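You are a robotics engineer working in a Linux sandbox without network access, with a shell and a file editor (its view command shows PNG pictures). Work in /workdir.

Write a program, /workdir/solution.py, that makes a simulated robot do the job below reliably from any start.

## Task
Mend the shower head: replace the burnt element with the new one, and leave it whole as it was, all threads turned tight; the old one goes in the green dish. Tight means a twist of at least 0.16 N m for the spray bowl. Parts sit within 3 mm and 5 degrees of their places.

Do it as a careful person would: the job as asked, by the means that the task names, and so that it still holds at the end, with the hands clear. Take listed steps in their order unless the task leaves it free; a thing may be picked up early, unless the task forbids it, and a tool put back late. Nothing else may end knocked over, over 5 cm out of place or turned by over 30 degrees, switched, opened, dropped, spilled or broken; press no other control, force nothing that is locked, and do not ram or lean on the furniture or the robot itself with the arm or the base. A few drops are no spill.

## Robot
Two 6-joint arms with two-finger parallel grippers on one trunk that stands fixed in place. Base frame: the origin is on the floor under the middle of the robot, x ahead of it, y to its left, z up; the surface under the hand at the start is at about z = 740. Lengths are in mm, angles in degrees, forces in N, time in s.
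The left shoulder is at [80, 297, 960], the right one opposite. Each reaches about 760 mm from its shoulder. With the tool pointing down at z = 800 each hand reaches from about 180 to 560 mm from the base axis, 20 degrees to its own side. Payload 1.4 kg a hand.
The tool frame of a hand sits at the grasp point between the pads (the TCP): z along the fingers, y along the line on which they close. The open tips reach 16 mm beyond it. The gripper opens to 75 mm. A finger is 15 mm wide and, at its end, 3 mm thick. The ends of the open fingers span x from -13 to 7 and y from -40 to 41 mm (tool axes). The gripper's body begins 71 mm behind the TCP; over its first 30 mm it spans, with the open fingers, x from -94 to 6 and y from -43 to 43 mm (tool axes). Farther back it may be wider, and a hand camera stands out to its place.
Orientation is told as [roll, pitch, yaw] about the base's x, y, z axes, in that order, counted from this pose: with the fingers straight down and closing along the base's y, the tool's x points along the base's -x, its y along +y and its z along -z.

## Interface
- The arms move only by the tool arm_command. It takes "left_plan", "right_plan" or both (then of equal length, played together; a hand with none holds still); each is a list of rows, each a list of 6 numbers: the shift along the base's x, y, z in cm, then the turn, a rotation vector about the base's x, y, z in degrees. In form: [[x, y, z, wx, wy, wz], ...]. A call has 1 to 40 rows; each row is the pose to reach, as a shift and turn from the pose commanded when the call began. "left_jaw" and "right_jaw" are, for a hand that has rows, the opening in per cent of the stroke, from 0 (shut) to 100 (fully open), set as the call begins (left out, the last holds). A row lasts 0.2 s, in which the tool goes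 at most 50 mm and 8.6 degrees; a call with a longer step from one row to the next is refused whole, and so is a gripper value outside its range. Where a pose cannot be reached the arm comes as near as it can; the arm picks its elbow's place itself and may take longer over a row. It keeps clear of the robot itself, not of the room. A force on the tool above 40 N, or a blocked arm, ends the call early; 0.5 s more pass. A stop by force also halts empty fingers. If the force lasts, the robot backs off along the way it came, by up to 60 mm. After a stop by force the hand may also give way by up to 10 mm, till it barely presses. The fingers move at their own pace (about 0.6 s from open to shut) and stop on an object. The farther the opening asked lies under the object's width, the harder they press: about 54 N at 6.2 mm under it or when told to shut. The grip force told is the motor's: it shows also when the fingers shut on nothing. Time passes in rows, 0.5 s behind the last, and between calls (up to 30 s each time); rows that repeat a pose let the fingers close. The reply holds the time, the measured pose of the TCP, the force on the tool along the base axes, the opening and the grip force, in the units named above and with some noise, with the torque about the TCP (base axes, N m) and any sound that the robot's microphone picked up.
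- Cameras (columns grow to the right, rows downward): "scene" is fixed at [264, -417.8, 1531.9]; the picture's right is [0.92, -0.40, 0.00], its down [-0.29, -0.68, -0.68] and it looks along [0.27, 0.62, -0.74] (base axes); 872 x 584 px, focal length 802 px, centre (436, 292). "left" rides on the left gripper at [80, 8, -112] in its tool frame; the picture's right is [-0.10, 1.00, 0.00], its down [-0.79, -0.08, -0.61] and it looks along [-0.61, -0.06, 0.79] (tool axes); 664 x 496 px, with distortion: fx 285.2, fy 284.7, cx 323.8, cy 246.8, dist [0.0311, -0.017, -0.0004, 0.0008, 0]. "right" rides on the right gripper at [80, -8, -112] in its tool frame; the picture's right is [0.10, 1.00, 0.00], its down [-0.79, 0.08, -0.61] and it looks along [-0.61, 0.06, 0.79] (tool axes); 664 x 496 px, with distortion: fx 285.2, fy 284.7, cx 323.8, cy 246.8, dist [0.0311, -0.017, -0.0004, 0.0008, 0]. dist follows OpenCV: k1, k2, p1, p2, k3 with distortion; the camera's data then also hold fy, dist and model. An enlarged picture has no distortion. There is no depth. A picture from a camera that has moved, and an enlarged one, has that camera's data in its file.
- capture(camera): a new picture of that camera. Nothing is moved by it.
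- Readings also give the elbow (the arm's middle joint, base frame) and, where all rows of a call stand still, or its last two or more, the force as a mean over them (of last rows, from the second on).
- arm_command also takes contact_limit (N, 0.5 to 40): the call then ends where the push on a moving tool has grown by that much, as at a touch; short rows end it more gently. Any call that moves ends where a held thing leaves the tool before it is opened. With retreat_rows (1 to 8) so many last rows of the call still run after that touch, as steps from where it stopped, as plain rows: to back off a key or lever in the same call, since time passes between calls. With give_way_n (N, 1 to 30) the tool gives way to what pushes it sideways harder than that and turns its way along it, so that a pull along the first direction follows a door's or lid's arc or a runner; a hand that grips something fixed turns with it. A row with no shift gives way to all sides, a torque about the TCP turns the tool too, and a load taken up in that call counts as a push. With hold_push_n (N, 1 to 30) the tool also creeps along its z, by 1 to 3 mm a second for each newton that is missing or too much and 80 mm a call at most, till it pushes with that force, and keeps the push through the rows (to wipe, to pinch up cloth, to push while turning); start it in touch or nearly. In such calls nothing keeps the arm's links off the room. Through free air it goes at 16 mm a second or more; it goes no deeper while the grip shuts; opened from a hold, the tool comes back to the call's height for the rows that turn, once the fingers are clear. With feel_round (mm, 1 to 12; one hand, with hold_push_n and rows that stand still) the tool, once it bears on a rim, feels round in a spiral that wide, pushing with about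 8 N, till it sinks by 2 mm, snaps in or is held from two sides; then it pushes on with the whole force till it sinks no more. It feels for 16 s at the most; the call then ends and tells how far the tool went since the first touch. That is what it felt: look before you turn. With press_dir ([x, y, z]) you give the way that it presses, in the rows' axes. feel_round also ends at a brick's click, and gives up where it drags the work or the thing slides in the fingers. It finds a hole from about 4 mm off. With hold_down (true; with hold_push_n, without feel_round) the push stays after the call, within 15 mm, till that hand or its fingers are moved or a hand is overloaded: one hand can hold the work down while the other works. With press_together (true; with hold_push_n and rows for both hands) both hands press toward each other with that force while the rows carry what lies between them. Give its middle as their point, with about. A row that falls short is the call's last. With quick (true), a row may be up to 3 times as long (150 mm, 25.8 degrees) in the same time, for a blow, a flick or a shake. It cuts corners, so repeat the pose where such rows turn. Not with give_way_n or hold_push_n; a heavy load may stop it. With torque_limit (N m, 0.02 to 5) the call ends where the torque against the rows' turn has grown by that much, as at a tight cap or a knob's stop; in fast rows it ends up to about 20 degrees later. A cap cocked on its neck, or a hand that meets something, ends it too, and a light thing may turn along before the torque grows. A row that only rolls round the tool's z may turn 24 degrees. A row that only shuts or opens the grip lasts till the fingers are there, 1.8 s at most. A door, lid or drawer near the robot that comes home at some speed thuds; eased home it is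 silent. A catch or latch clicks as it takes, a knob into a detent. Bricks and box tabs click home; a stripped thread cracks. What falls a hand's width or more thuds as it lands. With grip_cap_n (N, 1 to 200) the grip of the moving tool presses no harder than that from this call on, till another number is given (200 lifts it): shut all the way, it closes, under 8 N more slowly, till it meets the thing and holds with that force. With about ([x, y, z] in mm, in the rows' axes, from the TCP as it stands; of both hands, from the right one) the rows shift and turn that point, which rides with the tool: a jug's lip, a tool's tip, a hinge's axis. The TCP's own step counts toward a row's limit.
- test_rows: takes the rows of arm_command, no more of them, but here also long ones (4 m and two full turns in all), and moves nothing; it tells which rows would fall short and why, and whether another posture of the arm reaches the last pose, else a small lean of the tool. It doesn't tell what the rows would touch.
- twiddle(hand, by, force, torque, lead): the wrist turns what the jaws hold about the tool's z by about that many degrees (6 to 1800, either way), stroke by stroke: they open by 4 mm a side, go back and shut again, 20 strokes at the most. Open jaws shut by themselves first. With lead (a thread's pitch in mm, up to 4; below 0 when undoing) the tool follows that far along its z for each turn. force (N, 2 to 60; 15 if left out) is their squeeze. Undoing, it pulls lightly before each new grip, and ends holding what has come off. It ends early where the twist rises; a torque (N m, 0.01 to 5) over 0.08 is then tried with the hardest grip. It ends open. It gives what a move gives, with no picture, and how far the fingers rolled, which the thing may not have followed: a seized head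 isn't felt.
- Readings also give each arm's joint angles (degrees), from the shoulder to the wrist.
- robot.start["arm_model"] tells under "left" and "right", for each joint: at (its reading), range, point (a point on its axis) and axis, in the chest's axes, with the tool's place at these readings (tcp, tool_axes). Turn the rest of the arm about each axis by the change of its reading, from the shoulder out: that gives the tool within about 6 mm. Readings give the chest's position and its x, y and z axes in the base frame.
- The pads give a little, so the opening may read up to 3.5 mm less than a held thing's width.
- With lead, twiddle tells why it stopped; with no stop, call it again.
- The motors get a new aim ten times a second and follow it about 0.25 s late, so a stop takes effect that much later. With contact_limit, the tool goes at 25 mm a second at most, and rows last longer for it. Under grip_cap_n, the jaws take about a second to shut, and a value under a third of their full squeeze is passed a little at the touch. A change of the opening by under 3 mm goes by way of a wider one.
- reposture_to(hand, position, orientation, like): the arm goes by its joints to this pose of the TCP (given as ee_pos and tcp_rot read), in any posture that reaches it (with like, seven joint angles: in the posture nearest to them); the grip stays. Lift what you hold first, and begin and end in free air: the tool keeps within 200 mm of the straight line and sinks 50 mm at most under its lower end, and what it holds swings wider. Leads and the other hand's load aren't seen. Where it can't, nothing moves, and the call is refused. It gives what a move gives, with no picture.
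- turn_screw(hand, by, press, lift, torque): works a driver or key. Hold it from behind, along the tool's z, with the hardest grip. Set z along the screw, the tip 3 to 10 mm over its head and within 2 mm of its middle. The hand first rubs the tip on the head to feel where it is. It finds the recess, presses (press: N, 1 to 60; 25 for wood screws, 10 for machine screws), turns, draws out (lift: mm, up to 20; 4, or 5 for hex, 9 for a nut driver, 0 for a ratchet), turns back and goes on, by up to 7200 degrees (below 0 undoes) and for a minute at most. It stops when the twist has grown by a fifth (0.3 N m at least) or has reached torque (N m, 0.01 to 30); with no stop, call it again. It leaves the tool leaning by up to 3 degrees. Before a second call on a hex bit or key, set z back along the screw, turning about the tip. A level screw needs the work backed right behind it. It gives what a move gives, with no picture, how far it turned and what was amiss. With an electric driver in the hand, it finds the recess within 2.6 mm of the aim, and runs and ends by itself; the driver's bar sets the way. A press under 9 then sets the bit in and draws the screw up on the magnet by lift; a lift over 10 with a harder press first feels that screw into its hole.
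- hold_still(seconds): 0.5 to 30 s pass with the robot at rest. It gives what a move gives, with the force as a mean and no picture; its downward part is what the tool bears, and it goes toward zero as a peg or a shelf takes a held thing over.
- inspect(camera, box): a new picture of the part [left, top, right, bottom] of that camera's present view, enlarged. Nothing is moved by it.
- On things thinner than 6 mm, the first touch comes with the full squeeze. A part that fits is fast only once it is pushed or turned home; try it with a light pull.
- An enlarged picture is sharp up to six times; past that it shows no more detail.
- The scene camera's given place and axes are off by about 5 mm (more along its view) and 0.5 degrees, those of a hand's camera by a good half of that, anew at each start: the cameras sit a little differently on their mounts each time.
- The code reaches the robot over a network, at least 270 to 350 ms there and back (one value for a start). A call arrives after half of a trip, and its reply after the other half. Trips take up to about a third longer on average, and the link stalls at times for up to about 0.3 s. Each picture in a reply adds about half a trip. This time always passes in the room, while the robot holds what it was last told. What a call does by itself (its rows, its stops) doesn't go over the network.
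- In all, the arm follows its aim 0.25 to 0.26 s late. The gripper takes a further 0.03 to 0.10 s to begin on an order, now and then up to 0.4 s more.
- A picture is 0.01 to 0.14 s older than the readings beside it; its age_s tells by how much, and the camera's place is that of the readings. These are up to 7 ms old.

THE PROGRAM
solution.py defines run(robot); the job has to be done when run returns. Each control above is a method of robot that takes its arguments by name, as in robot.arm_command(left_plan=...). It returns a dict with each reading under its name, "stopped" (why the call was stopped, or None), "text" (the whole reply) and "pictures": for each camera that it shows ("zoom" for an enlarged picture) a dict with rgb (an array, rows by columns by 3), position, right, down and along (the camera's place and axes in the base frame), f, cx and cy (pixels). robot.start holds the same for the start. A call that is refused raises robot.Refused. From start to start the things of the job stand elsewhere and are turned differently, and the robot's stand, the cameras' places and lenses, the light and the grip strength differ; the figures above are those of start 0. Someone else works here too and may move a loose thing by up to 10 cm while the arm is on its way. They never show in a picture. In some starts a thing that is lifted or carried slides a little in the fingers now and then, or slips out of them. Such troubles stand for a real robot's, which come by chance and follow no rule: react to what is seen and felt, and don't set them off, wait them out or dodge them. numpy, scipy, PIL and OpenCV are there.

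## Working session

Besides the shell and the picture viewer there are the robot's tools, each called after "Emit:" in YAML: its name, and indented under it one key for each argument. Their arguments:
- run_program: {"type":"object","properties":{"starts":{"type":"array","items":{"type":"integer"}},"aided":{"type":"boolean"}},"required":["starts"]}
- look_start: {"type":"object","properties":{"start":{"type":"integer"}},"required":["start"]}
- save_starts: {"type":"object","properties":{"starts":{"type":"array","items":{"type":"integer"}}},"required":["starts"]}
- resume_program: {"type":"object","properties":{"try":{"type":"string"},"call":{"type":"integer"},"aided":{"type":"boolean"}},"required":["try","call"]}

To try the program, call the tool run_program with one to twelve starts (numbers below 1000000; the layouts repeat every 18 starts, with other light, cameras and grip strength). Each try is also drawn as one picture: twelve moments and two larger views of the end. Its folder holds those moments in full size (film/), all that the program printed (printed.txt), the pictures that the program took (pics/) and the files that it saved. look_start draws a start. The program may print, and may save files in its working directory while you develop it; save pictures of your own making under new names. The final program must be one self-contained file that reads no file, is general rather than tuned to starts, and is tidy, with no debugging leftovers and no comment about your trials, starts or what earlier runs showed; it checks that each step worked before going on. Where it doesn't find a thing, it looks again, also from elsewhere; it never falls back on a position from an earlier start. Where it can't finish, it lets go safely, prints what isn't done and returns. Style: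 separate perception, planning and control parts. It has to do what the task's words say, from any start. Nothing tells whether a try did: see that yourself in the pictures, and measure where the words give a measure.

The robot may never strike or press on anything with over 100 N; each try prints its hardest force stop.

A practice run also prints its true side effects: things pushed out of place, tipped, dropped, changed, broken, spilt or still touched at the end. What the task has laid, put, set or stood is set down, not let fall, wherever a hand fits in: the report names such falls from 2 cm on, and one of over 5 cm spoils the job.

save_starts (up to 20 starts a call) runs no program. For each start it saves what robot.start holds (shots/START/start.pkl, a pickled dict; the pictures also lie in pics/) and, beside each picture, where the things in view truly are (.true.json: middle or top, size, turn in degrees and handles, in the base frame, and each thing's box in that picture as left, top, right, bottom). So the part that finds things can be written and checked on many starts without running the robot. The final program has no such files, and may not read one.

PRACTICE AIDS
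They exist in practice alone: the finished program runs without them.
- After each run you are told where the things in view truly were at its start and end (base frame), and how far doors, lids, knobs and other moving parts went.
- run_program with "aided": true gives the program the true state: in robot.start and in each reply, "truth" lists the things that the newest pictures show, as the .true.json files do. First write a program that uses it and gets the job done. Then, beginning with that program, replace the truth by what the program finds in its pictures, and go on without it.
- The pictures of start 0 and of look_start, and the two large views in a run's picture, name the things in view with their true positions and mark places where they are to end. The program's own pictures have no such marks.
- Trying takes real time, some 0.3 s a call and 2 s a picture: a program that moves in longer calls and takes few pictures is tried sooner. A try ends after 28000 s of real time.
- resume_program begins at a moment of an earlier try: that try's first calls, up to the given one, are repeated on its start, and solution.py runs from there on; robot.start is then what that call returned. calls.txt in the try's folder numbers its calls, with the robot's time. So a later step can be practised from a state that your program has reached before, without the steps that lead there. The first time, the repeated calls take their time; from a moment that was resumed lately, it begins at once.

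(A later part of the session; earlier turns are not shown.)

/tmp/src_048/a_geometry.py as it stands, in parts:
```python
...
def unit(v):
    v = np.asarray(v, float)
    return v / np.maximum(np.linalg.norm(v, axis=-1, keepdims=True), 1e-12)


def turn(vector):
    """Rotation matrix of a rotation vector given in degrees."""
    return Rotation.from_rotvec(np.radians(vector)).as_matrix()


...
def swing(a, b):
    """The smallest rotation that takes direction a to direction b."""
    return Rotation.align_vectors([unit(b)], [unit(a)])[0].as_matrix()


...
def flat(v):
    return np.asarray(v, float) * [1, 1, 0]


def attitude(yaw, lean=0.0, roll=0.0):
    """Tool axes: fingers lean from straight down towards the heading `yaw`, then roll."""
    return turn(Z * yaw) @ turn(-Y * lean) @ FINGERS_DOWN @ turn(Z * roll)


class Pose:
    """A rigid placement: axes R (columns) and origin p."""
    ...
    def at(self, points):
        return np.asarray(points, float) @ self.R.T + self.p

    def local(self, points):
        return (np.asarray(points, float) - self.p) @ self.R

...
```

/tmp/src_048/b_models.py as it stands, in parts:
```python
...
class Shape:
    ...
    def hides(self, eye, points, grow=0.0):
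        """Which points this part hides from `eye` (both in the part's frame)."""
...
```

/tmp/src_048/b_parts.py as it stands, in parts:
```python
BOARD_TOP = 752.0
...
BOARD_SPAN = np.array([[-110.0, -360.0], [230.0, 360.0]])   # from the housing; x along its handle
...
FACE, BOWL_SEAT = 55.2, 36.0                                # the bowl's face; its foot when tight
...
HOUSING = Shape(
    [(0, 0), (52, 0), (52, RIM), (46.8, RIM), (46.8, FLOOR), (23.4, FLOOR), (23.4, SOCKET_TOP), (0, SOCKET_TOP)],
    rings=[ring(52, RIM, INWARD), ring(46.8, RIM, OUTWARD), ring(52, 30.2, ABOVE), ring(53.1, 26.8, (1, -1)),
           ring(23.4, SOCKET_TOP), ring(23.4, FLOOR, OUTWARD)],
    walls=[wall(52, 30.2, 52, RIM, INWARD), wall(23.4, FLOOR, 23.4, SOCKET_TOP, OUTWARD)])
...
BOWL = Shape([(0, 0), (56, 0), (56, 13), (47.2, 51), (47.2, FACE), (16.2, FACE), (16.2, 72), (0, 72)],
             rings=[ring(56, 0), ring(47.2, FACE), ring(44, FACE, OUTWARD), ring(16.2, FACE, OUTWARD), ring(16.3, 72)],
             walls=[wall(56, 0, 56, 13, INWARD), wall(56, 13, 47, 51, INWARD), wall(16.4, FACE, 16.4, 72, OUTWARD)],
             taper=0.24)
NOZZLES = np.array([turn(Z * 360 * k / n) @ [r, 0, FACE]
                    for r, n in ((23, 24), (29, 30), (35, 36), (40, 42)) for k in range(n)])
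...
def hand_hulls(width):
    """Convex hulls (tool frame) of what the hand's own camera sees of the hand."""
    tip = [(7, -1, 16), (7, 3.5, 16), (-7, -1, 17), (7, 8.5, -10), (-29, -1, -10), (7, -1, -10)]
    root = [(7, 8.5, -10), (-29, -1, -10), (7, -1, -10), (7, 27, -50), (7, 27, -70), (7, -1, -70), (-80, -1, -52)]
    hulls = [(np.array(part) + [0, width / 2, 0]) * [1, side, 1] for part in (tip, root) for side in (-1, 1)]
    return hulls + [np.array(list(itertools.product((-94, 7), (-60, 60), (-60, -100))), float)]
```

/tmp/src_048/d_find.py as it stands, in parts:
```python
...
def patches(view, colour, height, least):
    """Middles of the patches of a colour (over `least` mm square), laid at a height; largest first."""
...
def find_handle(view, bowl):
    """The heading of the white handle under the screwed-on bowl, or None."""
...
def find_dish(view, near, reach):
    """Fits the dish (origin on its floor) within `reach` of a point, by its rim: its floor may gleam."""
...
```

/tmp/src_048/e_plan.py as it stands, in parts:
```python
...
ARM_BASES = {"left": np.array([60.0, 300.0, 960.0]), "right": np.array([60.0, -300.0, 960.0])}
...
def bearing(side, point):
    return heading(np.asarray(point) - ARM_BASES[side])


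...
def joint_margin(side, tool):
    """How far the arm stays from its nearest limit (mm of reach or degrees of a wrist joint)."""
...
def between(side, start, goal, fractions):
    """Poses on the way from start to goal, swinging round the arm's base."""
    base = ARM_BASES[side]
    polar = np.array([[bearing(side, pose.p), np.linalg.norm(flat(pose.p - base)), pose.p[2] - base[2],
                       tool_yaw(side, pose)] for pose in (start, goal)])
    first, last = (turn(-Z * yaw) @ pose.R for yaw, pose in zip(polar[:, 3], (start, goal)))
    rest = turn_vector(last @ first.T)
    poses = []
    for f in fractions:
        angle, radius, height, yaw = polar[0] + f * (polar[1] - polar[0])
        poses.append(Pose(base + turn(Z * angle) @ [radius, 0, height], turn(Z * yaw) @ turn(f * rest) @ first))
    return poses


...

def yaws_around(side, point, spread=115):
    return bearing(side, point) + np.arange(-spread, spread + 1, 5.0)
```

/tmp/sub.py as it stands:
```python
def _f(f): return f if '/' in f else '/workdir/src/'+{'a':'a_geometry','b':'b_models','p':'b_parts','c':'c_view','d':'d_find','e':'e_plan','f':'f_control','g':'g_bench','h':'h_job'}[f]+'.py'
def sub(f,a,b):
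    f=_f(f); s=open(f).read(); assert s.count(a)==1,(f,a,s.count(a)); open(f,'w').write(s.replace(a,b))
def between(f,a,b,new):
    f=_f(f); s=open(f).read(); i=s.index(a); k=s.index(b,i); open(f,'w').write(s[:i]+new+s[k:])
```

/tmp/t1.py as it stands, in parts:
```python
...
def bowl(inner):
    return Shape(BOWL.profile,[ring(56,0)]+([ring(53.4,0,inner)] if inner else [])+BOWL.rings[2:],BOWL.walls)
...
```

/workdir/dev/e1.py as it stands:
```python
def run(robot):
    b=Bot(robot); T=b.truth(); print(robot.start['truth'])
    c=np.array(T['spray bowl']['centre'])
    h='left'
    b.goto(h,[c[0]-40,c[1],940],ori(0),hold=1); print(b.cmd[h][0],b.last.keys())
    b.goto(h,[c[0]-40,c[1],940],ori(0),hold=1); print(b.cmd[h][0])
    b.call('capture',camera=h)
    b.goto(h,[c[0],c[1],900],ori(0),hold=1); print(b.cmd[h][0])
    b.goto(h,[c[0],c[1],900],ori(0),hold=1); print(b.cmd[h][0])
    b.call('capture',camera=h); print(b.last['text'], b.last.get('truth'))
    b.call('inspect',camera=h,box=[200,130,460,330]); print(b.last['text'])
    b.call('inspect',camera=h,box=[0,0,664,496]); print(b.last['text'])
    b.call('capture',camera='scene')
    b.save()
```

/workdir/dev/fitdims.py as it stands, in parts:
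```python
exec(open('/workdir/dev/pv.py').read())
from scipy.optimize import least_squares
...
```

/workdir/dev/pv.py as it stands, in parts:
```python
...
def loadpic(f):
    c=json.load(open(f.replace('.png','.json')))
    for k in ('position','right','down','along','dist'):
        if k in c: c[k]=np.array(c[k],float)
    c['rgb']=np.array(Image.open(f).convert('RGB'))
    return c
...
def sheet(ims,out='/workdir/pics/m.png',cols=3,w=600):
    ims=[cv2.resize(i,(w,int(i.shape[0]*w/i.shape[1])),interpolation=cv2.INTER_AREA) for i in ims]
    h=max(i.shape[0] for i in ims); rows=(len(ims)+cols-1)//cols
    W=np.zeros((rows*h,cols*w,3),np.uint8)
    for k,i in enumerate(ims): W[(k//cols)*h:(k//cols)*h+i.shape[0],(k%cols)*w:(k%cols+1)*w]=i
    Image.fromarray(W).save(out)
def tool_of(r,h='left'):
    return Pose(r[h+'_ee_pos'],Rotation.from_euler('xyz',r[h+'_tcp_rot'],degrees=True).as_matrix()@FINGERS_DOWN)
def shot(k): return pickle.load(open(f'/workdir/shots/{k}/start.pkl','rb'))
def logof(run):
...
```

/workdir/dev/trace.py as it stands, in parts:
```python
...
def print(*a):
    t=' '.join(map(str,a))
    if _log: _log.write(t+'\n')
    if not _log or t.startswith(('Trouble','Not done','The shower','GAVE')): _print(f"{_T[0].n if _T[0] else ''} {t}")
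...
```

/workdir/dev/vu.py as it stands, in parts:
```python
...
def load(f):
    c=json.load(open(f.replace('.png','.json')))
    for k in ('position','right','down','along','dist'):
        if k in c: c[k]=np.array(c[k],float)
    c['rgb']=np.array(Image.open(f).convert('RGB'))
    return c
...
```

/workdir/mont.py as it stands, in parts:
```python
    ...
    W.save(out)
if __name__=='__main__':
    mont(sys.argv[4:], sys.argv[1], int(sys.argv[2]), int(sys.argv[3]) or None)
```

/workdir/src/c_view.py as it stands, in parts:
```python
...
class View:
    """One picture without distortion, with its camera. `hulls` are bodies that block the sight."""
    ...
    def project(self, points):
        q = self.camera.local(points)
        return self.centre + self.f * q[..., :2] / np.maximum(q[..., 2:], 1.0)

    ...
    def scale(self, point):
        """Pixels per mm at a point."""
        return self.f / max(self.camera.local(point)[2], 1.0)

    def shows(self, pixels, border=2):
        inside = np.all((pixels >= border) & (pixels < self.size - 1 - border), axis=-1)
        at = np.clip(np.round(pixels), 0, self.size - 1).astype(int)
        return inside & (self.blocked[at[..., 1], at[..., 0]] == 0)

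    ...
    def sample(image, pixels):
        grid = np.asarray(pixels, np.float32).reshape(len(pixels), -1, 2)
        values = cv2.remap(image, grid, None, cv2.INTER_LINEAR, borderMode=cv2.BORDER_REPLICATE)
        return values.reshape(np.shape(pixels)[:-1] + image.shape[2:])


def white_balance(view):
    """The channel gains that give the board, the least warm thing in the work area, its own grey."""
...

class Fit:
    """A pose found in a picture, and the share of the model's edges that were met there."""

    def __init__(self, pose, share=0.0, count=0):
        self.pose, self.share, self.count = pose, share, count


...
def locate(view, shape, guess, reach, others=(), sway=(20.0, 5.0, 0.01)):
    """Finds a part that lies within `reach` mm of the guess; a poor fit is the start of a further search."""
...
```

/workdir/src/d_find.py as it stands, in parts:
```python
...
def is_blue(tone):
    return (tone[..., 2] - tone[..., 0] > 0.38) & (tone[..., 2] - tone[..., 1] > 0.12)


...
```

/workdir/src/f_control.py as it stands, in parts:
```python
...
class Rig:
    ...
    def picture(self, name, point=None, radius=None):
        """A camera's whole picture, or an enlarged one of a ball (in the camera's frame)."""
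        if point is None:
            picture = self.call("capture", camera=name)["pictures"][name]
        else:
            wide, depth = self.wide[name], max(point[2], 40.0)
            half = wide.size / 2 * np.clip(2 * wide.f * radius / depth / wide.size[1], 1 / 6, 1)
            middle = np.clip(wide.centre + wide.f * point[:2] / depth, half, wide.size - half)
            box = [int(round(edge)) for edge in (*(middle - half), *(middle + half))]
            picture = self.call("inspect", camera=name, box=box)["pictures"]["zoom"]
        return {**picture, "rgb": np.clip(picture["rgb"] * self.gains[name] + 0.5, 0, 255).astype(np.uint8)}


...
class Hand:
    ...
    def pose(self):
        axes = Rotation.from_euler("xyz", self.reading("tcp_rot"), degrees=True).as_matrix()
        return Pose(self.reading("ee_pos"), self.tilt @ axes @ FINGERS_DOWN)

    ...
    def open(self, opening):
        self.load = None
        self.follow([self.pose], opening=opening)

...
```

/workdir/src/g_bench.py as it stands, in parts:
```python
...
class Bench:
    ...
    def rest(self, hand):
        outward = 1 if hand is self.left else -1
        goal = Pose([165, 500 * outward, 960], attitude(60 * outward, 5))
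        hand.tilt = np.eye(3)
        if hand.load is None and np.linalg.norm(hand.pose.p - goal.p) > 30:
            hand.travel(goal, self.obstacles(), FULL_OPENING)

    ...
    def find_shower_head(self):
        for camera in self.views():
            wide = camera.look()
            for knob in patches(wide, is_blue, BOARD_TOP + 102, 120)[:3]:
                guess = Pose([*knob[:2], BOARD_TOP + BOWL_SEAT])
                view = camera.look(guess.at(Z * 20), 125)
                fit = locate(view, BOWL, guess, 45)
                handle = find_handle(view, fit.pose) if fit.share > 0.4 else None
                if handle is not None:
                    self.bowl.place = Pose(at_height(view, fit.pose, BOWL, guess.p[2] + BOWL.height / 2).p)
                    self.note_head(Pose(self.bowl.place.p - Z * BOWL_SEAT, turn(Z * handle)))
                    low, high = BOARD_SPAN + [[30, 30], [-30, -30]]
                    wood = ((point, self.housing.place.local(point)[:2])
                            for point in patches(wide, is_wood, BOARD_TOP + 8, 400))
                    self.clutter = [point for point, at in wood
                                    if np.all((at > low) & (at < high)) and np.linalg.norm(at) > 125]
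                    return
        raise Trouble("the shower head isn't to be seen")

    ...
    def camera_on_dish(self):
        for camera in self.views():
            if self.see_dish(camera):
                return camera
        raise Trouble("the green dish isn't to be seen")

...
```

```bash
cd /workdir; export OMP_NUM_THREADS=1 OPENBLAS_NUM_THREADS=1; cat > /tmp/e2.py <<'E'
exec(open('/tmp/sub.py').read())
between('d','def find_handle','def find_dish','''def find_handle(view, bowl):
    """The heading of the white handle, which juts out on the far side under the screwed-on bowl, or None."""
    headings = np.arange(-60, 61, 2.0)
    plumb = Pose(bowl.p, swing(Z, bowl.axis))
    white = np.median(view.sample(view.tone, view.project(plumb.at(0.95 * NOZZLES + Z * 2.8))), 0)

    def whiteness(across):
        strip = np.array([[r, y, 22 - BOWL_SEAT] for r in np.arange(66, 110, 4) for y in across], float)
        points = np.concatenate([strip @ turn(Z * a).T for a in headings])
        pixels, eye = view.project(plumb.at(points)), plumb.local(view.camera.p)
        seen = view.shows(pixels) & ~BOWL.hides(eye, points, 4)
        seen &= ~HOUSING.hides(eye + Z * BOWL_SEAT, points + Z * BOWL_SEAT, 4)
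        tone = view.sample(view.tone, pixels) - white
        met = seen & (tone.min(1) > -0.4) & (np.ptp(tone, axis=1) < 0.25)
        return met.reshape(len(headings), -1).mean(1) / np.maximum(seen.reshape(len(headings), -1).mean(1), 0.5)

    score = whiteness((-5, 0, 5)) - whiteness((-32, 32))
    if score.max() < 0.35:
        return None
    near = (np.abs(headings - headings[score.argmax()]) < 16) & (score > 0)
    return np.average(headings[near], weights=score[near])


''')
E
python /tmp/e2.py; cat > dev/t_look.py <<'E'
exec(open('/workdir/dev/pv.py').read())
ks=sorted(int(k) for k in os.listdir('/workdir/shots'))
def truth(k):
    T={}
    for c in ('scene','left','right'):
        for o in json.load(open(f'/workdir/shots/{k}/pics/000_{c}.true.json'))['things']: T[o['name']]=o
    return T
def view_of(k,c,bal=True):
    p=loadpic(f'/workdir/shots/{k}/pics/000_{c}.png')
    if bal: p['rgb']=np.clip(p['rgb']*white_balance(View(p))+.5,0,255).astype(np.uint8)
    return View(p,[] if c=='scene' else [tool_of(shot(k),c).at(h) for h in hand_hulls(75)])
if __name__=='__main__':
  part=int(sys.argv[1])
  for k in ks[part::2]:
    T=truth(k); b=np.array(T['spray bowl']['centre']); d=np.array(T['green dish']['centre']); row=[]
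    for c in ('scene','left','right'):
        v=view_of(k,c)
        kn=patches(v,is_blue,BOARD_TOP+102,120); tol=30 if c=='scene' else 60
        rank=next((i for i,q in enumerate(kn) if np.linalg.norm(flat(q-b))<tol),None)
        s=f'{c[0]} knob {rank}'
        if rank is not None:
            g=Pose([*kn[rank][:2],BOARD_TOP+BOWL_SEAT]); f=locate(v,BOWL,g,45); h=find_handle(v,f.pose)
            s+=f' {f.share:.2f} h={h if h is None else round(h)}'
        gs=patches(v,is_green,BOARD_TOP+16,1500)[:2]
        fs=[find_dish(v,q,130) for q in gs]
        s+=' dish '+' '.join(f'{f.share:.2f}/{np.linalg.norm(flat(f.pose.p-d)):.0f}' for f in fs if f.pose)
        row.append(s.ljust(48))
    print(f'{k:4d}','|'.join(row),flush=True)
E
(timeout 560 python dev/t_look.py 0 > /tmp/o1 2>&1 &  timeout 560 python dev/t_look.py 1 > /tmp/o2 2>&1; wait); sort -n /tmp/o1 /tmp/o2
```

```text
   0 s knob 0 0.75 h=1 dish 0.87/6                   |l knob 0 0.71 h=49 dish 0.69/9                  |r knob None dish 0.85/53                        
   1 s knob 0 0.75 h=1 dish 0.89/3                   |l knob 0 0.71 h=None dish 0.77/16               |r knob None dish 0.72/58                        
   2 s knob 0 0.72 h=0 dish 0.52/5                   |l knob 0 0.71 h=None dish 0.41/26               |r knob None dish 0.57/33                        
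   3 s knob 0 0.76 h=0 dish 0.75/5                   |l knob None dish 0.45/139                       |r knob None dish 0.56/36                        
   4 s knob 0 0.48 h=1 dish 0.94/1                   |l knob 0 0.65 h=None dish 0.83/17               |r knob None dish 0.66/32                        
   5 s knob 0 0.69 h=2 dish 0.89/5                   |l knob None dish 0.82/29                        |r knob None dish 0.85/34                        
   6 s knob 0 0.75 h=0 dish 0.95/7                   |l knob None dish 0.68/2                         |r knob None dish 0.85/27                        
   7 s knob 0 0.72 h=-1 dish 0.74/26                 |l knob 0 0.77 h=None dish 0.73/17               |r knob None dish 0.51/21                        
   8 s knob 0 0.82 h=0 dish 0.87/24                  |l knob 0 0.69 h=None dish 0.23/36               |r knob None dish 0.84/19                        
   9 s knob 0 0.74 h=-1 dish 0.55/4                  |l knob 0 0.66 h=None dish 0.80/6                |r knob None dish 0.86/16                        
  10 s knob 0 0.74 h=0 dish 0.51/25                  |l knob 0 0.67 h=None dish 0.86/7                |r knob None dish 0.86/33                        
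  11 s knob 0 0.74 h=0 dish 0.78/2                   |l knob None dish 0.42/28                        |r knob None dish 0.91/9                         
  12 s knob 0 0.60 h=2 dish 0.91/7                   |l knob 0 0.66 h=None dish 0.82/19               |r knob None dish 0.52/14                        
  13 s knob 0 0.76 h=1 dish 0.88/9                   |l knob 0 0.68 h=44 dish 0.60/43                 |r knob None dish 0.88/33                        
  14 s knob None dish 0.87/13                        |l knob 0 0.71 h=None dish 0.37/15               |r knob None dish 0.50/14                        
  15 s knob 0 0.72 h=2 dish 0.90/12                  |l knob 0 0.66 h=None dish 0.87/42               |r knob 0 0.74 h=None dish 0.86/36               
  16 s knob None dish 0.58/3                         |l knob None dish 0.90/17                        |r knob None dish 0.70/19                        
  17 s knob 0 0.55 h=None dish 0.90/10               |l knob None dish 0.88/10                        |r knob None dish 0.96/12                        
 212 s knob None dish 0.81/15                        |l knob 0 0.66 h=None dish 0.24/146              |r knob 0 0.55 h=None dish                       
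 213 s knob 0 0.73 h=-2 dish 0.67/19                 |l knob 0 0.69 h=None dish 0.85/37               |r knob 0 0.77 h=None dish 0.86/43               
 214 s knob 0 0.72 h=-1 dish 0.73/15                 |l knob 0 0.72 h=None dish 0.80/8                |r knob None dish 0.74/18                        
 221 s knob 0 0.79 h=0 dish 0.82/11                  |l knob 0 0.70 h=None dish 0.57/11               |r knob None dish 0.83/33                        
 300 s knob 0 0.70 h=2 dish 0.89/7                   |l knob 0 0.70 h=None dish 0.76/19               |r knob None dish 0.61/14                        
 301 s knob 0 0.84 h=0 dish 0.88/4                   |l knob 0 0.76 h=None dish                       |r knob None dish 0.73/63                        
 302 s knob 0 0.74 h=2 dish 0.90/3                   |l knob 0 0.71 h=None dish 0.58/14               |r knob None dish 0.53/9                         
 303 s knob 0 0.54 h=0 dish 0.94/3                   |l knob None dish 0.75/45                        |r knob 0 0.75 h=None dish 0.86/34               
 304 s knob 0 0.74 h=-1 dish                         |l knob 0 0.68 h=None dish 0.82/11               |r knob None dish 0.70/17                        
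 305 s knob 0 0.72 h=2 dish 0.85/8                   |l knob 0 0.74 h=None dish 0.87/10               |r knob None dish 0.95/10                        
 306 s knob 0 0.76 h=1 dish 0.84/17                  |l knob 0 0.75 h=None dish 0.67/17               |r knob None dish 0.84/52                        
 307 s knob 0 0.70 h=2 dish 0.93/8                   |l knob 0 0.75 h=None dish 0.72/22               |r knob None dish 0.85/31                        
 308 s knob 0 0.76 h=0 dish 0.91/11                  |l knob 0 0.69 h=None dish 0.76/10               |r knob None dish 0.54/32                        
 309 s knob 0 0.74 h=1 dish 0.76/11                  |l knob 0 0.74 h=None dish 0.39/31               |r knob None dish 0.73/18                        
 310 s knob 0 0.72 h=1 dish 0.88/2                   |l knob 0 0.68 h=None dish                       |r knob None dish 0.57/13                        
 311 s knob 0 0.76 h=-1 dish 0.84/5                  |l knob 0 0.71 h=None dish 0.56/15               |r knob None dish 0.82/32                        
 312 s knob 0 0.72 h=-2 dish 0.78/25                 |l knob 0 0.71 h=None dish 0.56/17               |r knob None dish 0.84/26                        
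 313 s knob 0 0.73 h=3 dish 0.83/12                  |l knob 0 0.74 h=None dish 0.75/32               |r knob None dish 0.51/26                        
 314 s knob 0 0.77 h=-2 dish 0.79/5                  |l knob 0 0.67 h=None dish 0.63/22               |r knob None dish 0.60/14                        
 315 s knob 0 0.54 h=1 dish 0.72/13                  |l knob 0 0.67 h=None dish 0.80/10               |r knob None dish 0.86/25                        
 316 s knob 0 0.70 h=3 dish 0.87/13                  |l knob 0 0.62 h=None dish 0.83/21               |r knob None dish 0.85/31                        
 317 s knob 0 0.75 h=2 dish 0.88/3                   |l knob 0 0.72 h=None dish 0.75/6                |r knob None dish 0.90/12                        
 318 s knob 0 0.72 h=-1 dish 0.38/9                  |l knob 0 0.71 h=None dish 0.72/21               |r knob None dish 0.56/17                        
 319 s knob 0 0.72 h=-1 dish 0.81/5                  |l knob 0 0.71 h=None dish 0.56/47               |r knob 0 0.66 h=None dish 0.89/27               
 320 s knob 0 0.79 h=1 dish 0.92/11                  |l knob 0 0.73 h=None dish 0.57/11               |r knob None dish 0.50/17                        
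 321 s knob 0 0.72 h=-1 dish 0.27/57                 |l knob 0 0.68 h=None dish 0.86/34               |r knob None dish 0.87/31                        
 322 s knob 0 0.72 h=-1 dish 0.66/9                  |l knob 0 0.72 h=None dish 0.90/5                |r knob None dish 0.70/17                        
 323 s knob 0 0.67 h=0 dish 0.73/4                   |l knob 0 0.76 h=None dish 0.87/12               |r knob None dish 0.95/8                         
 324 s knob 0 0.75 h=2 dish 0.86/18                  |l knob 0 0.72 h=None dish 0.82/8                |r knob None dish 0.86/57                        
 325 s knob 0 0.82 h=0 dish 0.85/13                  |l knob None dish 0.30/38                        |r knob None dish 0.85/36                        
 326 s knob 0 0.73 h=-2 dish 0.29/106                |l knob 0 0.74 h=None dish 0.41/18               |r knob None dish 0.89/27                        
 327 s knob 0 0.75 h=-1 dish 0.83/16                 |l knob 0 0.74 h=None dish 0.41/32               |r knob None dish 0.80/10                        
 328 s knob 0 0.67 h=1 dish 0.90/16                  |l knob 0 0.68 h=None dish 0.80/22               |r knob None dish 0.52/7                         
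 329 s knob 0 0.61 h=2 dish 0.91/14                  |l knob 0 0.67 h=None dish 0.86/20               |r knob None dish 0.85/30                        
 330 s knob 0 0.72 h=-2 dish 0.81/5                  |l knob 0 0.73 h=None dish 0.49/8                |r knob None dish 0.85/29                        
 331 s knob 0 0.74 h=0 dish 0.83/3                   |l knob 0 0.74 h=None dish 0.73/16               |r knob None dish 0.75/36                        
 332 s knob 0 0.62 h=1 dish 0.93/9                   |l knob 0 0.73 h=None dish 0.84/24               |r knob None dish 0.87/10                        
 333 s knob 0 0.77 h=-2 dish 0.70/19                 |l knob 0 0.67 h=None dish 0.79/4                |r knob None dish 0.57/43                        
 334 s knob 0 0.69 h=-2 dish 0.63/21                 |l knob 0 0.57 h=None dish 0.84/18               |r knob None dish 0.85/35                        
 335 s knob 0 0.73 h=0 dish 0.90/15                  |l knob None dish 0.45/27                        |r knob None dish 0.90/11                        
 336 s knob 0 0.57 h=5 dish 0.87/1                   |l knob 0 0.62 h=None dish 0.77/20               |r knob None dish 0.55/25                        
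 337 s knob 0 0.71 h=2 dish 0.89/9                   |l knob 0 0.73 h=None dish 0.29/58               |r knob None dish 0.88/33                        
 338 s knob 0 0.75 h=0 dish 0.92/6                   |l knob 0 0.74 h=None dish 0.58/10               |r knob None dish 0.50/13                        
 339 s knob 0 0.68 h=0 dish 0.92/20                  |l knob 0 0.66 h=None dish 0.84/44               |r knob None dish 0.82/54                        
 340 s knob 0 0.72 h=-1 dish 0.70/16                 |l knob 0 0.61 h=None dish 0.89/17               |r knob None dish 0.73/12                        
 341 s knob 0 0.71 h=2 dish 0.90/10                  |l knob 0 0.65 h=None dish 0.86/16               |r knob None dish 0.96/13                        
 342 s knob 0 0.50 h=1 dish 0.84/3                   |l knob 0 0.70 h=None dish 0.55/13               |r knob None dish 0.85/52                        
 343 s knob 0 0.81 h=0 dish 0.88/21                  |l knob 0 0.63 h=None dish 0.29/23               |r knob 0 0.74 h=None dish 0.86/24               
 344 s knob 0 0.72 h=-2 dish 0.36/21                 |l knob 0 0.71 h=None dish 0.60/11               |r knob None dish 0.64/40                        
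 345 s knob 0 0.74 h=0 dish 0.84/2                   |l knob 0 0.72 h=None dish 0.43/35               |r knob None dish 0.57/38                        
 346 s knob 0 0.73 h=1 dish 0.89/8                   |l knob 0 0.72 h=None dish 0.83/21               |r knob None dish 0.51/3                         
 347 s knob 0 0.71 h=-1 dish 0.69/20                 |l knob 0 0.68 h=None dish 0.69/14               |r knob None dish 0.82/33                        
 348 s knob 0 0.72 h=0 dish 0.87/8                   |l knob 0 0.72 h=None dish 0.53/18               |r knob None dish 0.85/27                        
 349 s knob 0 0.76 h=1 dish 0.89/9                   |l knob 0 0.74 h=None dish 0.76/14               |r knob None dish 0.61/33                        
 350 s knob 0 0.76 h=0 dish 0.92/13                  |l knob 0 0.72 h=None dish 0.83/21               |r knob None dish 0.81/19                        
 351 s knob 0 0.69 h=1 dish 0.65/6                   |l knob None dish 0.74/14                        |r knob None dish 0.81/52                        
 352 s knob 0 0.66 h=2 dish 0.85/11                  |l knob 0 0.65 h=None dish 0.82/14               |r knob None dish 0.84/38                        
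 353 s knob 0 0.69 h=2 dish 0.88/10                  |l knob 0 0.71 h=47 dish 0.85/20                 |r knob None dish 0.91/6                         
 354 s knob 0 0.69 h=1 dish 0.90/6                   |l knob 0 0.74 h=48 dish 0.75/16                 |r knob None dish 0.60/16                        
 355 s knob 0 0.76 h=-1 dish 0.84/5                  |l knob 0 0.79 h=None dish 0.23/58               |r knob 0 0.75 h=None dish 0.88/27               
```

```bash
cd /workdir; export OMP_NUM_THREADS=1 OPENBLAS_NUM_THREADS=1; cat > /tmp/c3.py <<'E'
exec(open('/workdir/dev/t_look.py').read().split("if __name__")[0])
ims=[];rows=[]
for k in ks:
    T=truth(k); b=np.array(T['spray bowl']['centre']); v=view_of(k,'scene'); q=np.array([*b[:2],854.]); u=v.project(q); s=v.scale(q); r=int(24*s)+3
    x,y=np.round(u).astype(int); t=v.tone[max(y-r,0):y+r,max(x-r,0):x+r].reshape(-1,3)
    br=t[:,2]-t[:,0]; bg=t[:,2]-t[:,1]
    rows.append((k,[round(float(((br>a)&(bg>c)).sum()/s**2)) for a,c in((.38,.12),(.3,.1),(.25,.08),(.2,.06))]))
    if k in (14,16,212,17,303,351):
        r=int(90*s); ims.append(cv2.resize(v.rgb[max(y-r,0):y+r,max(x-r,0):x+r],(300,300),interpolation=cv2.INTER_CUBIC))
for r in sorted(rows,key=lambda r:r[1][0])[:14]: print(r)
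sheet(ims,cols=6,w=300)
E
python /tmp/c3.py
```

```text
(16, [0, 53, 174, 236])
(212, [0, 23, 69, 124])
(353, [150, 223, 263, 378])
(12, [204, 296, 694, 804])
(14, [210, 246, 281, 491])
(1, [227, 633, 815, 875])
(4, [236, 399, 762, 825])
(320, [260, 710, 801, 851])
(355, [275, 510, 832, 888])
(327, [278, 690, 799, 857])
(332, [291, 762, 846, 884])
(322, [293, 350, 547, 877])
(330, [294, 336, 367, 394])
(304, [295, 415, 853, 911])
```

View /workdir/pics/m.png

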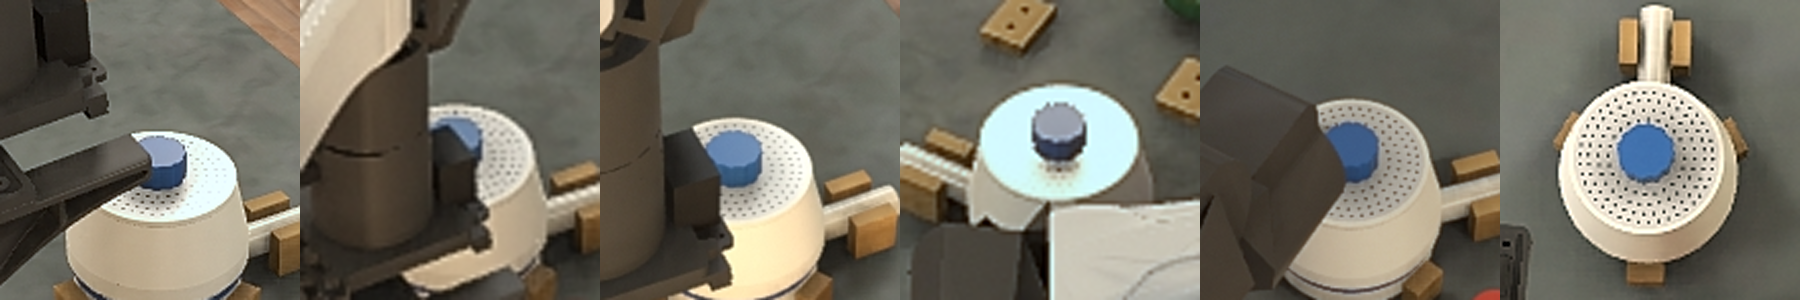

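```bash
cd /workdir; export OMP_NUM_THREADS=1 OPENBLAS_NUM_THREADS=1; cat > /tmp/e3.py <<'E'
exec(open('/tmp/sub.py').read())
between('d','def find_handle','def find_dish','''def board_heading(view, head):
    """How the board and the shower head in its cradle are turned, by the board's near edge; or None."""
    xs, ys = BOARD_SPAN[0, 0] + np.arange(-60, 61, 2.0), np.arange(-300, 301, 6.0)
    grid = np.stack(np.broadcast_arrays(xs[:, None], ys, BOARD_TOP), -1)
    headings, scores = np.arange(-45, 45.1, 0.5), []
    for angle in headings:
        pixels = view.project(flat(head) + grid @ turn(Z * angle).T)
        tone, shown = view.sample(view.tone, pixels), view.shows(pixels)
        warmth = np.clip((tone[..., 0] - tone[..., 2] - 0.15) / 0.25, 0, 1)
        scores.append(((warmth[:-3] - warmth[3:]) * (shown[:-3] & shown[3:])).mean(1).max())
    return headings[np.argmax(scores)], max(scores)


''')
sub('d','''(tone[..., 2] - tone[..., 0] > 0.38) & (tone[..., 2] - tone[..., 1] > 0.12)''','''(tone[..., 2] - tone[..., 0] > 0.27) & (tone[..., 2] - tone[..., 1] > 0.08)''')
sub('f','''        return {**picture, "rgb": np.clip(picture["rgb"] * self.gains[name] + 0.5, 0, 255).astype(np.uint8)}
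''','''        return balanced(picture, self.gains[name])
''')
sub('c','''class Fit:
    """A pose found''','''def balanced(picture, gains):
    """The picture without its colour cast; what was overexposed stays white."""
    return {**picture, "rgb": np.round(np.minimum(picture["rgb"] * gains, 255 * min(*gains, 1))).astype(np.uint8)}


class Fit:
    """A pose found''')
E
python /tmp/e3.py; sed -i "s/    if bal: p\['rgb'\]=.*/    if bal: p=balanced(p,white_balance(View(p)))/" dev/t_look.py; cat > /tmp/c4.py <<'E'
exec(open('/workdir/dev/t_look.py').read().split("if __name__")[0])
for k in ks:
    T=truth(k); b=np.array(T['spray bowl']['centre']); row=[]
    for c in ('scene','left','right'):
        v=view_of(k,c); kn=patches(v,is_blue,BOARD_TOP+102,50); tol=30 if c=='scene' else 60
        rank=next((i for i,q in enumerate(kn) if np.linalg.norm(flat(q-b))<tol),None)
        h,s=board_heading(v,b if rank is None else kn[rank])
        row.append(f'{c[0]} knob {rank}/{len(kn)} h={h:5.1f} s={s:.2f}'.ljust(32))
    print(f'{k:4d}','|'.join(row),flush=True)
E
time timeout 550 python /tmp/c4.py
```

```text
   0 s knob 0/1 h=  0.0 s=0.37       |l knob 0/1 h=  3.5 s=0.98       |r knob None/0 h=  2.0 s=0.85    
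   1 s knob 0/1 h=  0.5 s=0.35       |l knob 0/1 h=  1.0 s=0.97       |r knob None/0 h=  0.0 s=0.75    
   2 s knob 0/1 h=  0.5 s=0.39       |l knob 0/1 h=  0.0 s=0.91       |r knob None/0 h=  0.0 s=0.86    
   3 s knob 0/1 h= -0.5 s=0.69       |l knob None/1 h= 37.0 s=0.18    |r knob None/0 h= -0.5 s=0.78    
   4 s knob 0/2 h=  0.5 s=0.33       |l knob 0/1 h= -3.5 s=1.00       |r knob None/0 h=  2.0 s=0.92    
   5 s knob 0/2 h=  0.0 s=0.52       |l knob None/0 h=  1.0 s=0.95    |r knob None/0 h= -5.0 s=0.88    
   6 s knob 0/1 h=  0.0 s=0.80       |l knob None/0 h=  0.5 s=0.59    |r knob None/0 h= -1.5 s=0.81    
   7 s knob 0/1 h=  0.0 s=0.41       |l knob 0/1 h= -1.0 s=0.94       |r knob None/0 h=  0.0 s=0.78    
   8 s knob 0/2 h=  0.0 s=0.66       |l knob 0/1 h= -1.5 s=0.57       |r knob None/0 h=  2.5 s=0.85    
   9 s knob 0/2 h=  0.0 s=0.39       |l knob 0/1 h=  3.5 s=0.94       |r knob None/0 h=  0.5 s=0.91    
  10 s knob 0/2 h=  0.0 s=0.34       |l knob 0/1 h=  1.0 s=0.99       |r knob None/0 h=  1.0 s=0.94    
  11 s knob 0/1 h=  0.5 s=0.61       |l knob None/0 h=  1.0 s=0.52    |r knob None/0 h= -1.0 s=0.80    
  12 s knob 0/2 h=  0.5 s=0.53       |l knob 0/1 h=  2.5 s=0.98       |r knob None/0 h= -0.5 s=0.88    
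  13 s knob 0/1 h=  0.0 s=0.61       |l knob 0/1 h= -4.0 s=0.96       |r knob None/0 h=  5.0 s=0.85    
  14 s knob None/2 h=  0.5 s=0.58    |l knob 0/1 h=  2.5 s=0.85       |r knob None/0 h=  1.5 s=0.98    
  15 s knob 0/2 h=  0.0 s=0.34       |l knob 0/1 h= -5.5 s=1.00       |r knob 0/1 h=  3.5 s=0.78       
  16 s knob 1/2 h=  0.5 s=0.35       |l knob None/0 h= -4.5 s=0.74    |r knob None/0 h= -4.5 s=0.72    
  17 s knob 0/2 h= -1.0 s=0.18       |l knob None/0 h=  1.5 s=0.77    |r knob None/0 h=  3.0 s=0.73    
 212 s knob None/0 h=  0.5 s=0.31    |l knob 0/1 h=  0.5 s=0.46       |r knob 0/1 h=  2.5 s=0.85       
 213 s knob 0/2 h= -0.5 s=0.71       |l knob 0/1 h= -4.5 s=0.97       |r knob 0/1 h=  3.5 s=0.83       
 214 s knob 0/4 h=  0.5 s=0.51       |l knob 0/1 h= -4.5 s=0.78       |r knob None/0 h= -4.0 s=0.76    
 221 s knob 0/2 h=  0.0 s=0.49       |l knob 0/1 h=  0.5 s=0.97       |r knob None/0 h= -5.0 s=0.96    
 300 s knob 0/2 h=  0.0 s=0.59       |l knob 0/1 h=  3.0 s=0.99       |r knob None/0 h= -0.5 s=0.95    
 301 s knob 0/1 h=  0.0 s=0.63       |l knob 0/1 h= -2.5 s=0.56       |r knob None/0 h=  5.0 s=0.81    
 302 s knob 0/1 h=  0.0 s=0.69       |l knob 0/1 h=  2.5 s=0.95       |r knob None/0 h=  2.0 s=0.92    
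 303 s knob 0/2 h=  0.0 s=0.41       |l knob None/0 h= -5.0 s=0.95    |r knob 0/1 h=  3.5 s=0.83       
 304 s knob 0/2 h= -0.5 s=0.38       |l knob 0/1 h= -4.5 s=0.77       |r knob None/0 h= -4.0 s=0.71    
 305 s knob 0/2 h=  0.0 s=0.56       |l knob 0/1 h=  1.5 s=0.78       |r knob None/0 h=  3.0 s=0.76    
 306 s knob 0/1 h=  0.0 s=0.53       |l knob 0/1 h=  3.5 s=0.96       |r knob None/0 h=  2.5 s=0.86    
 307 s knob 0/1 h=  0.5 s=0.42       |l knob 0/1 h=  0.5 s=0.98       |r knob None/0 h=  0.0 s=0.85    
 308 s knob 0/1 h= -0.5 s=0.72       |l knob 0/1 h= -0.5 s=0.94       |r knob None/0 h= -0.5 s=0.78    
 309 s knob 0/1 h= -0.5 s=0.91       |l knob 0/1 h=  8.0 s=0.93       |r knob None/0 h= -0.5 s=0.81    
 310 s knob 0/2 h=  0.0 s=0.79       |l knob 0/1 h= -4.0 s=0.67       |r knob None/0 h=  1.5 s=0.97    
 311 s knob 0/2 h=  0.0 s=0.45       |l knob 0/1 h=  0.5 s=0.93       |r knob None/1 h= -5.0 s=0.90    
 312 s knob 0/3 h= -0.5 s=0.58       |l knob 0/1 h=  0.5 s=0.94       |r knob None/0 h= -1.0 s=0.86    
 313 s knob 0/2 h=  0.0 s=0.68       |l knob 0/1 h= -1.0 s=0.94       |r knob None/0 h= -0.5 s=0.84    
 314 s knob 0/2 h=  0.5 s=0.97       |l knob 0/1 h= -1.5 s=0.90       |r knob None/0 h=  2.5 s=0.79    
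 315 s knob 0/2 h=  0.0 s=0.57       |l knob 0/1 h=  3.0 s=0.94       |r knob None/0 h=  0.5 s=0.91    
 316 s knob 0/2 h=  0.5 s=0.57       |l knob 0/1 h=  1.5 s=1.00       |r knob 0/1 h=  1.0 s=0.86       
 317 s knob 0/1 h=  0.5 s=0.39       |l knob 0/1 h=  1.5 s=0.83       |r knob None/0 h= -0.5 s=0.76    
 318 s knob 0/2 h=  1.0 s=0.29       |l knob 0/1 h=  2.5 s=0.98       |r knob None/0 h= -0.5 s=0.94    
 319 s knob 0/1 h=  0.5 s=0.69       |l knob 0/1 h= -3.5 s=0.97       |r knob 0/1 h=  5.0 s=0.83       
 320 s knob 0/1 h=  0.5 s=0.46       |l knob 0/1 h=  2.0 s=0.94       |r knob None/0 h=  2.0 s=0.96    
 321 s knob 0/2 h= -1.0 s=0.61       |l knob 0/1 h= -5.0 s=1.00       |r knob None/0 h=  3.5 s=0.97    
 322 s knob 0/2 h= -1.0 s=0.39       |l knob 0/1 h= -4.5 s=0.79       |r knob None/0 h= -4.0 s=0.70    
 323 s knob 0/2 h=  0.0 s=0.25       |l knob 0/1 h=  1.0 s=0.78       |r knob None/0 h=  3.0 s=0.74    
 324 s knob 0/1 h=  0.5 s=0.92       |l knob 0/1 h=  3.0 s=0.95       |r knob None/0 h=  2.0 s=0.86    
 325 s knob 0/1 h=  0.5 s=0.54       |l knob None/0 h=  0.5 s=0.46    |r knob None/0 h=  0.5 s=0.85    
 326 s knob 0/2 h=  0.0 s=0.74       |l knob 0/1 h= -0.5 s=0.89       |r knob None/0 h= -0.5 s=0.84    
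 327 s knob 0/1 h=  0.0 s=0.68       |l knob 0/1 h=  8.0 s=0.94       |r knob None/0 h=  0.0 s=0.97    
 328 s knob 0/2 h=  0.0 s=0.46       |l knob 0/1 h= -3.0 s=1.00       |r knob None/0 h=  1.5 s=0.92    
 329 s knob 0/3 h=  0.0 s=0.32       |l knob 0/1 h=  0.5 s=1.00       |r knob None/1 h= -4.5 s=0.95    
 330 s knob 0/2 h=  0.0 s=0.62       |l knob 0/1 h=  0.5 s=0.97       |r knob None/0 h= -1.0 s=0.83    
 331 s knob 0/1 h=  0.5 s=0.33       |l knob 0/1 h= -1.0 s=0.91       |r knob None/0 h=  0.0 s=0.82    
 332 s knob 0/1 h=  0.5 s=0.31       |l knob 0/1 h= -1.0 s=0.97       |r knob None/0 h=  3.0 s=0.86    
 333 s knob 0/2 h=  0.0 s=0.78       |l knob 0/1 h=  4.0 s=0.95       |r knob None/0 h=  0.0 s=0.94    
 334 s knob 0/2 h=  0.0 s=0.77       |l knob 0/1 h=  1.0 s=0.99       |r knob None/0 h=  1.0 s=0.96    
 335 s knob 0/1 h=  0.0 s=0.49       |l knob None/0 h=  1.0 s=0.52    |r knob None/0 h= -1.0 s=0.77    
 336 s knob 0/2 h=  1.0 s=0.47       |l knob 0/1 h=  2.5 s=1.00       |r knob None/0 h= -0.5 s=0.97    
 337 s knob 0/1 h=  0.0 s=0.79       |l knob 0/1 h= -2.5 s=0.65       |r knob None/0 h=  5.0 s=0.87    
 338 s knob 0/1 h= -0.5 s=0.56       |l knob 0/1 h=  2.5 s=0.90       |r knob None/0 h=  2.0 s=0.99    
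 339 s knob 0/2 h=  0.0 s=0.30       |l knob 0/1 h= -5.0 s=1.00       |r knob None/0 h=  3.0 s=0.94    
 340 s knob 0/3 h=  0.0 s=0.41       |l knob 0/1 h= -5.0 s=0.77       |r knob None/0 h= -4.5 s=0.76    
 341 s knob 0/2 h=  0.0 s=0.50       |l knob 0/1 h=  1.5 s=0.78       |r knob None/0 h=  3.5 s=0.77    
 342 s knob 0/1 h=  0.5 s=0.29       |l knob 0/1 h=  3.5 s=0.99       |r knob None/0 h=  2.0 s=0.89    
 343 s knob 0/1 h= -0.5 s=0.51       |l knob 0/1 h=  0.5 s=0.49       |r knob 0/1 h=  1.0 s=0.84       
 344 s knob 0/2 h=  0.0 s=0.58       |l knob 0/1 h= -1.0 s=0.89       |r knob None/0 h=  0.0 s=0.89    
 345 s knob 0/1 h=  0.5 s=0.57       |l knob 0/1 h=  8.0 s=0.93       |r knob None/0 h= -0.5 s=0.82    
 346 s knob 0/2 h=  0.0 s=0.75       |l knob 0/1 h= -3.5 s=1.00       |r knob None/0 h=  1.5 s=0.99    
 347 s knob 0/4 h=  0.5 s=0.57       |l knob 0/1 h=  1.0 s=0.97       |r knob None/1 h= -4.5 s=0.92    
 348 s knob 0/1 h= -0.5 s=0.41       |l knob 0/1 h=  0.5 s=0.96       |r knob None/0 h= -1.0 s=0.84    
 349 s knob 0/1 h=  0.0 s=0.68       |l knob 0/1 h= -1.5 s=0.93       |r knob None/0 h= -0.5 s=0.84    
 350 s knob 0/1 h=  0.0 s=0.73       |l knob 0/1 h= -1.5 s=0.89       |r knob None/0 h=  3.0 s=0.81    
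 351 s knob 0/2 h=  0.5 s=0.38       |l knob None/0 h=  3.5 s=0.94    |r knob None/0 h=  0.0 s=0.94    
 352 s knob 0/2 h=  0.5 s=0.78       |l knob 0/1 h=  1.5 s=1.00       |r knob 0/1 h=  1.0 s=0.84       
 353 s knob 0/1 h=  0.0 s=0.29       |l knob 0/1 h=  1.5 s=0.86       |r knob None/0 h= -1.5 s=0.64    
 354 s knob 0/2 h= -0.5 s=0.54       |l knob 0/1 h=  2.5 s=0.96       |r knob None/0 h= -0.5 s=0.86    
 355 s knob 0/1 h=  0.0 s=0.73       |l knob 0/1 h= -3.0 s=0.51       |r knob 0/1 h=  5.0 s=0.82       
real	0m26.300s
user	0m26.244s
sys	0m0.787s
```

```bash
cd /workdir; export OMP_NUM_THREADS=1 OPENBLAS_NUM_THREADS=1; cat > /tmp/e4.py <<'E'
exec(open('/tmp/sub.py').read())
sub('d','''    return headings[np.argmax(scores)], max(scores)
''','''    return headings[np.argmax(scores)] if max(scores) > 0.25 else None
''')
sub('g','''                handle = find_handle(view, fit.pose) if fit.share > 0.4 else None
                if handle is not None:
''','''                yaw = board_heading(wide, knob) if fit.share > 0.4 else None
                if yaw is not None:
''')
sub('g','turn(Z * handle)','turn(Z * yaw)')
sub('g','BOARD_TOP + 102, 120)','BOARD_TOP + 102, 50)')
sub('e','''def yaws_around(''','''def resting_pose(side, eye):
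    """Where a hand waits: swung outward to where its arm hides the least of the board from `eye`."""
    base, outward = ARM_BASES[side], np.sign(ARM_BASES[side][1])
    sights = unit(np.array([[x, y, BOARD_TOP + 40] for x in range(380, 641, 40) for y in range(-280, 361, 40)]) - eye)

    def hidden(yaw):
        arm = base - eye + np.array([[r, 0, z] for r in (80, 160, 240) for z in (0, 90, 180, 270)]) @ turn(Z * yaw).T
        return np.mean(np.linalg.norm(np.cross(arm[:, None], sights), axis=2).min(0) < 70)
    yaw = min(outward * np.array([60, 85, 35, 110]), key=lambda yaw: round(hidden(yaw), 1))
    return Pose(base + turn(Z * yaw) @ X * 225, attitude(yaw, 5))


def yaws_around(''')
sub('g','''        outward = 1 if hand is self.left else -1
        goal = Pose([165, 500 * outward, 960], attitude(60 * outward, 5))
''','''        goal = resting_pose(hand.side, self.rig.wide["scene"].camera.p)
''')
E
python /tmp/e4.py; cat > /tmp/c5.py <<'E'
exec(open('/workdir/dev/t_look.py').read().split("if __name__")[0]); exec(open('/workdir/src/e_plan.py').read())
C={k:np.array(json.load(open(f'/workdir/shots/{k}/pics/000_scene.json'))['position']) for k in ks}
C.update({109:np.array([-388,990,1838]),103:np.array([-161,1011,2156]),101:np.array([33,987,1544]),207:np.array([38,-914,1525]),201:np.array([-56,-684,1773]),117:np.array([53,-208,2060]),203:np.array([75,803,1829])})
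for k,eye in C.items():
    sights = unit(np.array([[x, y, BOARD_TOP + 40] for x in range(380, 641, 40) for y in range(-280, 361, 40)]) - eye)
    out=[]
    for side in ('left','right'):
        base=ARM_BASES[side]; o=np.sign(base[1])
        def hidden(yaw):
            arm = base - eye + np.array([[r, 0, z] for r in (80, 160, 240) for z in (0, 90, 180, 270)]) @ turn(Z * yaw).T
            return np.mean(np.linalg.norm(np.cross(arm[:, None], sights), axis=2).min(0) < 70)
        h=[hidden(o*a) for a in (0,35,60,85,110,135)]
        if h[2]>0.03: out.append((side,np.round(h,2),round(bearing(side,resting_pose(side,eye).p)),round(joint_margin(side,resting_pose(side,eye)))))
    if out: print(k,eye,out)
E
python /tmp/c5.py
```

```text
14 [ 122.5 -666.  1408.1] [('right', array([0.76, 0.94, 0.81, 0.  , 0.  , 0.  ]), -85, 18)]
16 [ -51.  -924.  1966.5] [('right', array([0.5 , 0.29, 0.06, 0.  , 0.  , 0.  ]), -85, 18)]
212 [ -98.4 1065.4 2089.9] [('left', array([0.46, 0.32, 0.07, 0.  , 0.  , 0.  ]), 85, 18)]
214 [  44.7  777.5 1371.6] [('left', array([0.61, 0.82, 0.76, 0.2 , 0.  , 0.  ]), 110, 18)]
313 [ 151.5 -608.3 1383.4] [('right', array([0.76, 0.97, 0.61, 0.  , 0.  , 0.  ]), -85, 18)]
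314 [  80.9 1001.7 1497.5] [('left', array([0.41, 0.5 , 0.23, 0.  , 0.  , 0.  ]), 85, 18)]
326 [  84.3  783.5 1388.2] [('left', array([0.55, 0.76, 0.64, 0.  , 0.  , 0.  ]), 85, 18)]
330 [ 191.9  757.9 1354.4] [('left', array([0.39, 0.49, 0.06, 0.  , 0.  , 0.  ]), 85, 18)]
333 [-247.2  907.7 1522.1] [('left', array([0.71, 0.92, 0.93, 0.83, 0.37, 0.05]), 110, 18)]
347 [  35.   722.3 1340.8] [('left', array([0.66, 0.89, 0.91, 0.52, 0.  , 0.  ]), 110, 18)]
109 [-388  990 1838] [('left', array([0.71, 0.87, 0.85, 0.6 , 0.21, 0.09]), 110, 18)]
103 [-161 1011 2156] [('left', array([0.47, 0.29, 0.09, 0.  , 0.  , 0.  ]), 85, 18)]
101 [  33  987 1544] [('left', array([0.5 , 0.62, 0.39, 0.  , 0.  , 0.  ]), 85, 18)]
207 [  38 -914 1525] [('right', array([0.65, 0.79, 0.59, 0.  , 0.  , 0.  ]), -85, 18)]
201 [ -56 -684 1773] [('right', array([0.57, 0.38, 0.08, 0.  , 0.  , 0.  ]), -85, 18)]
```

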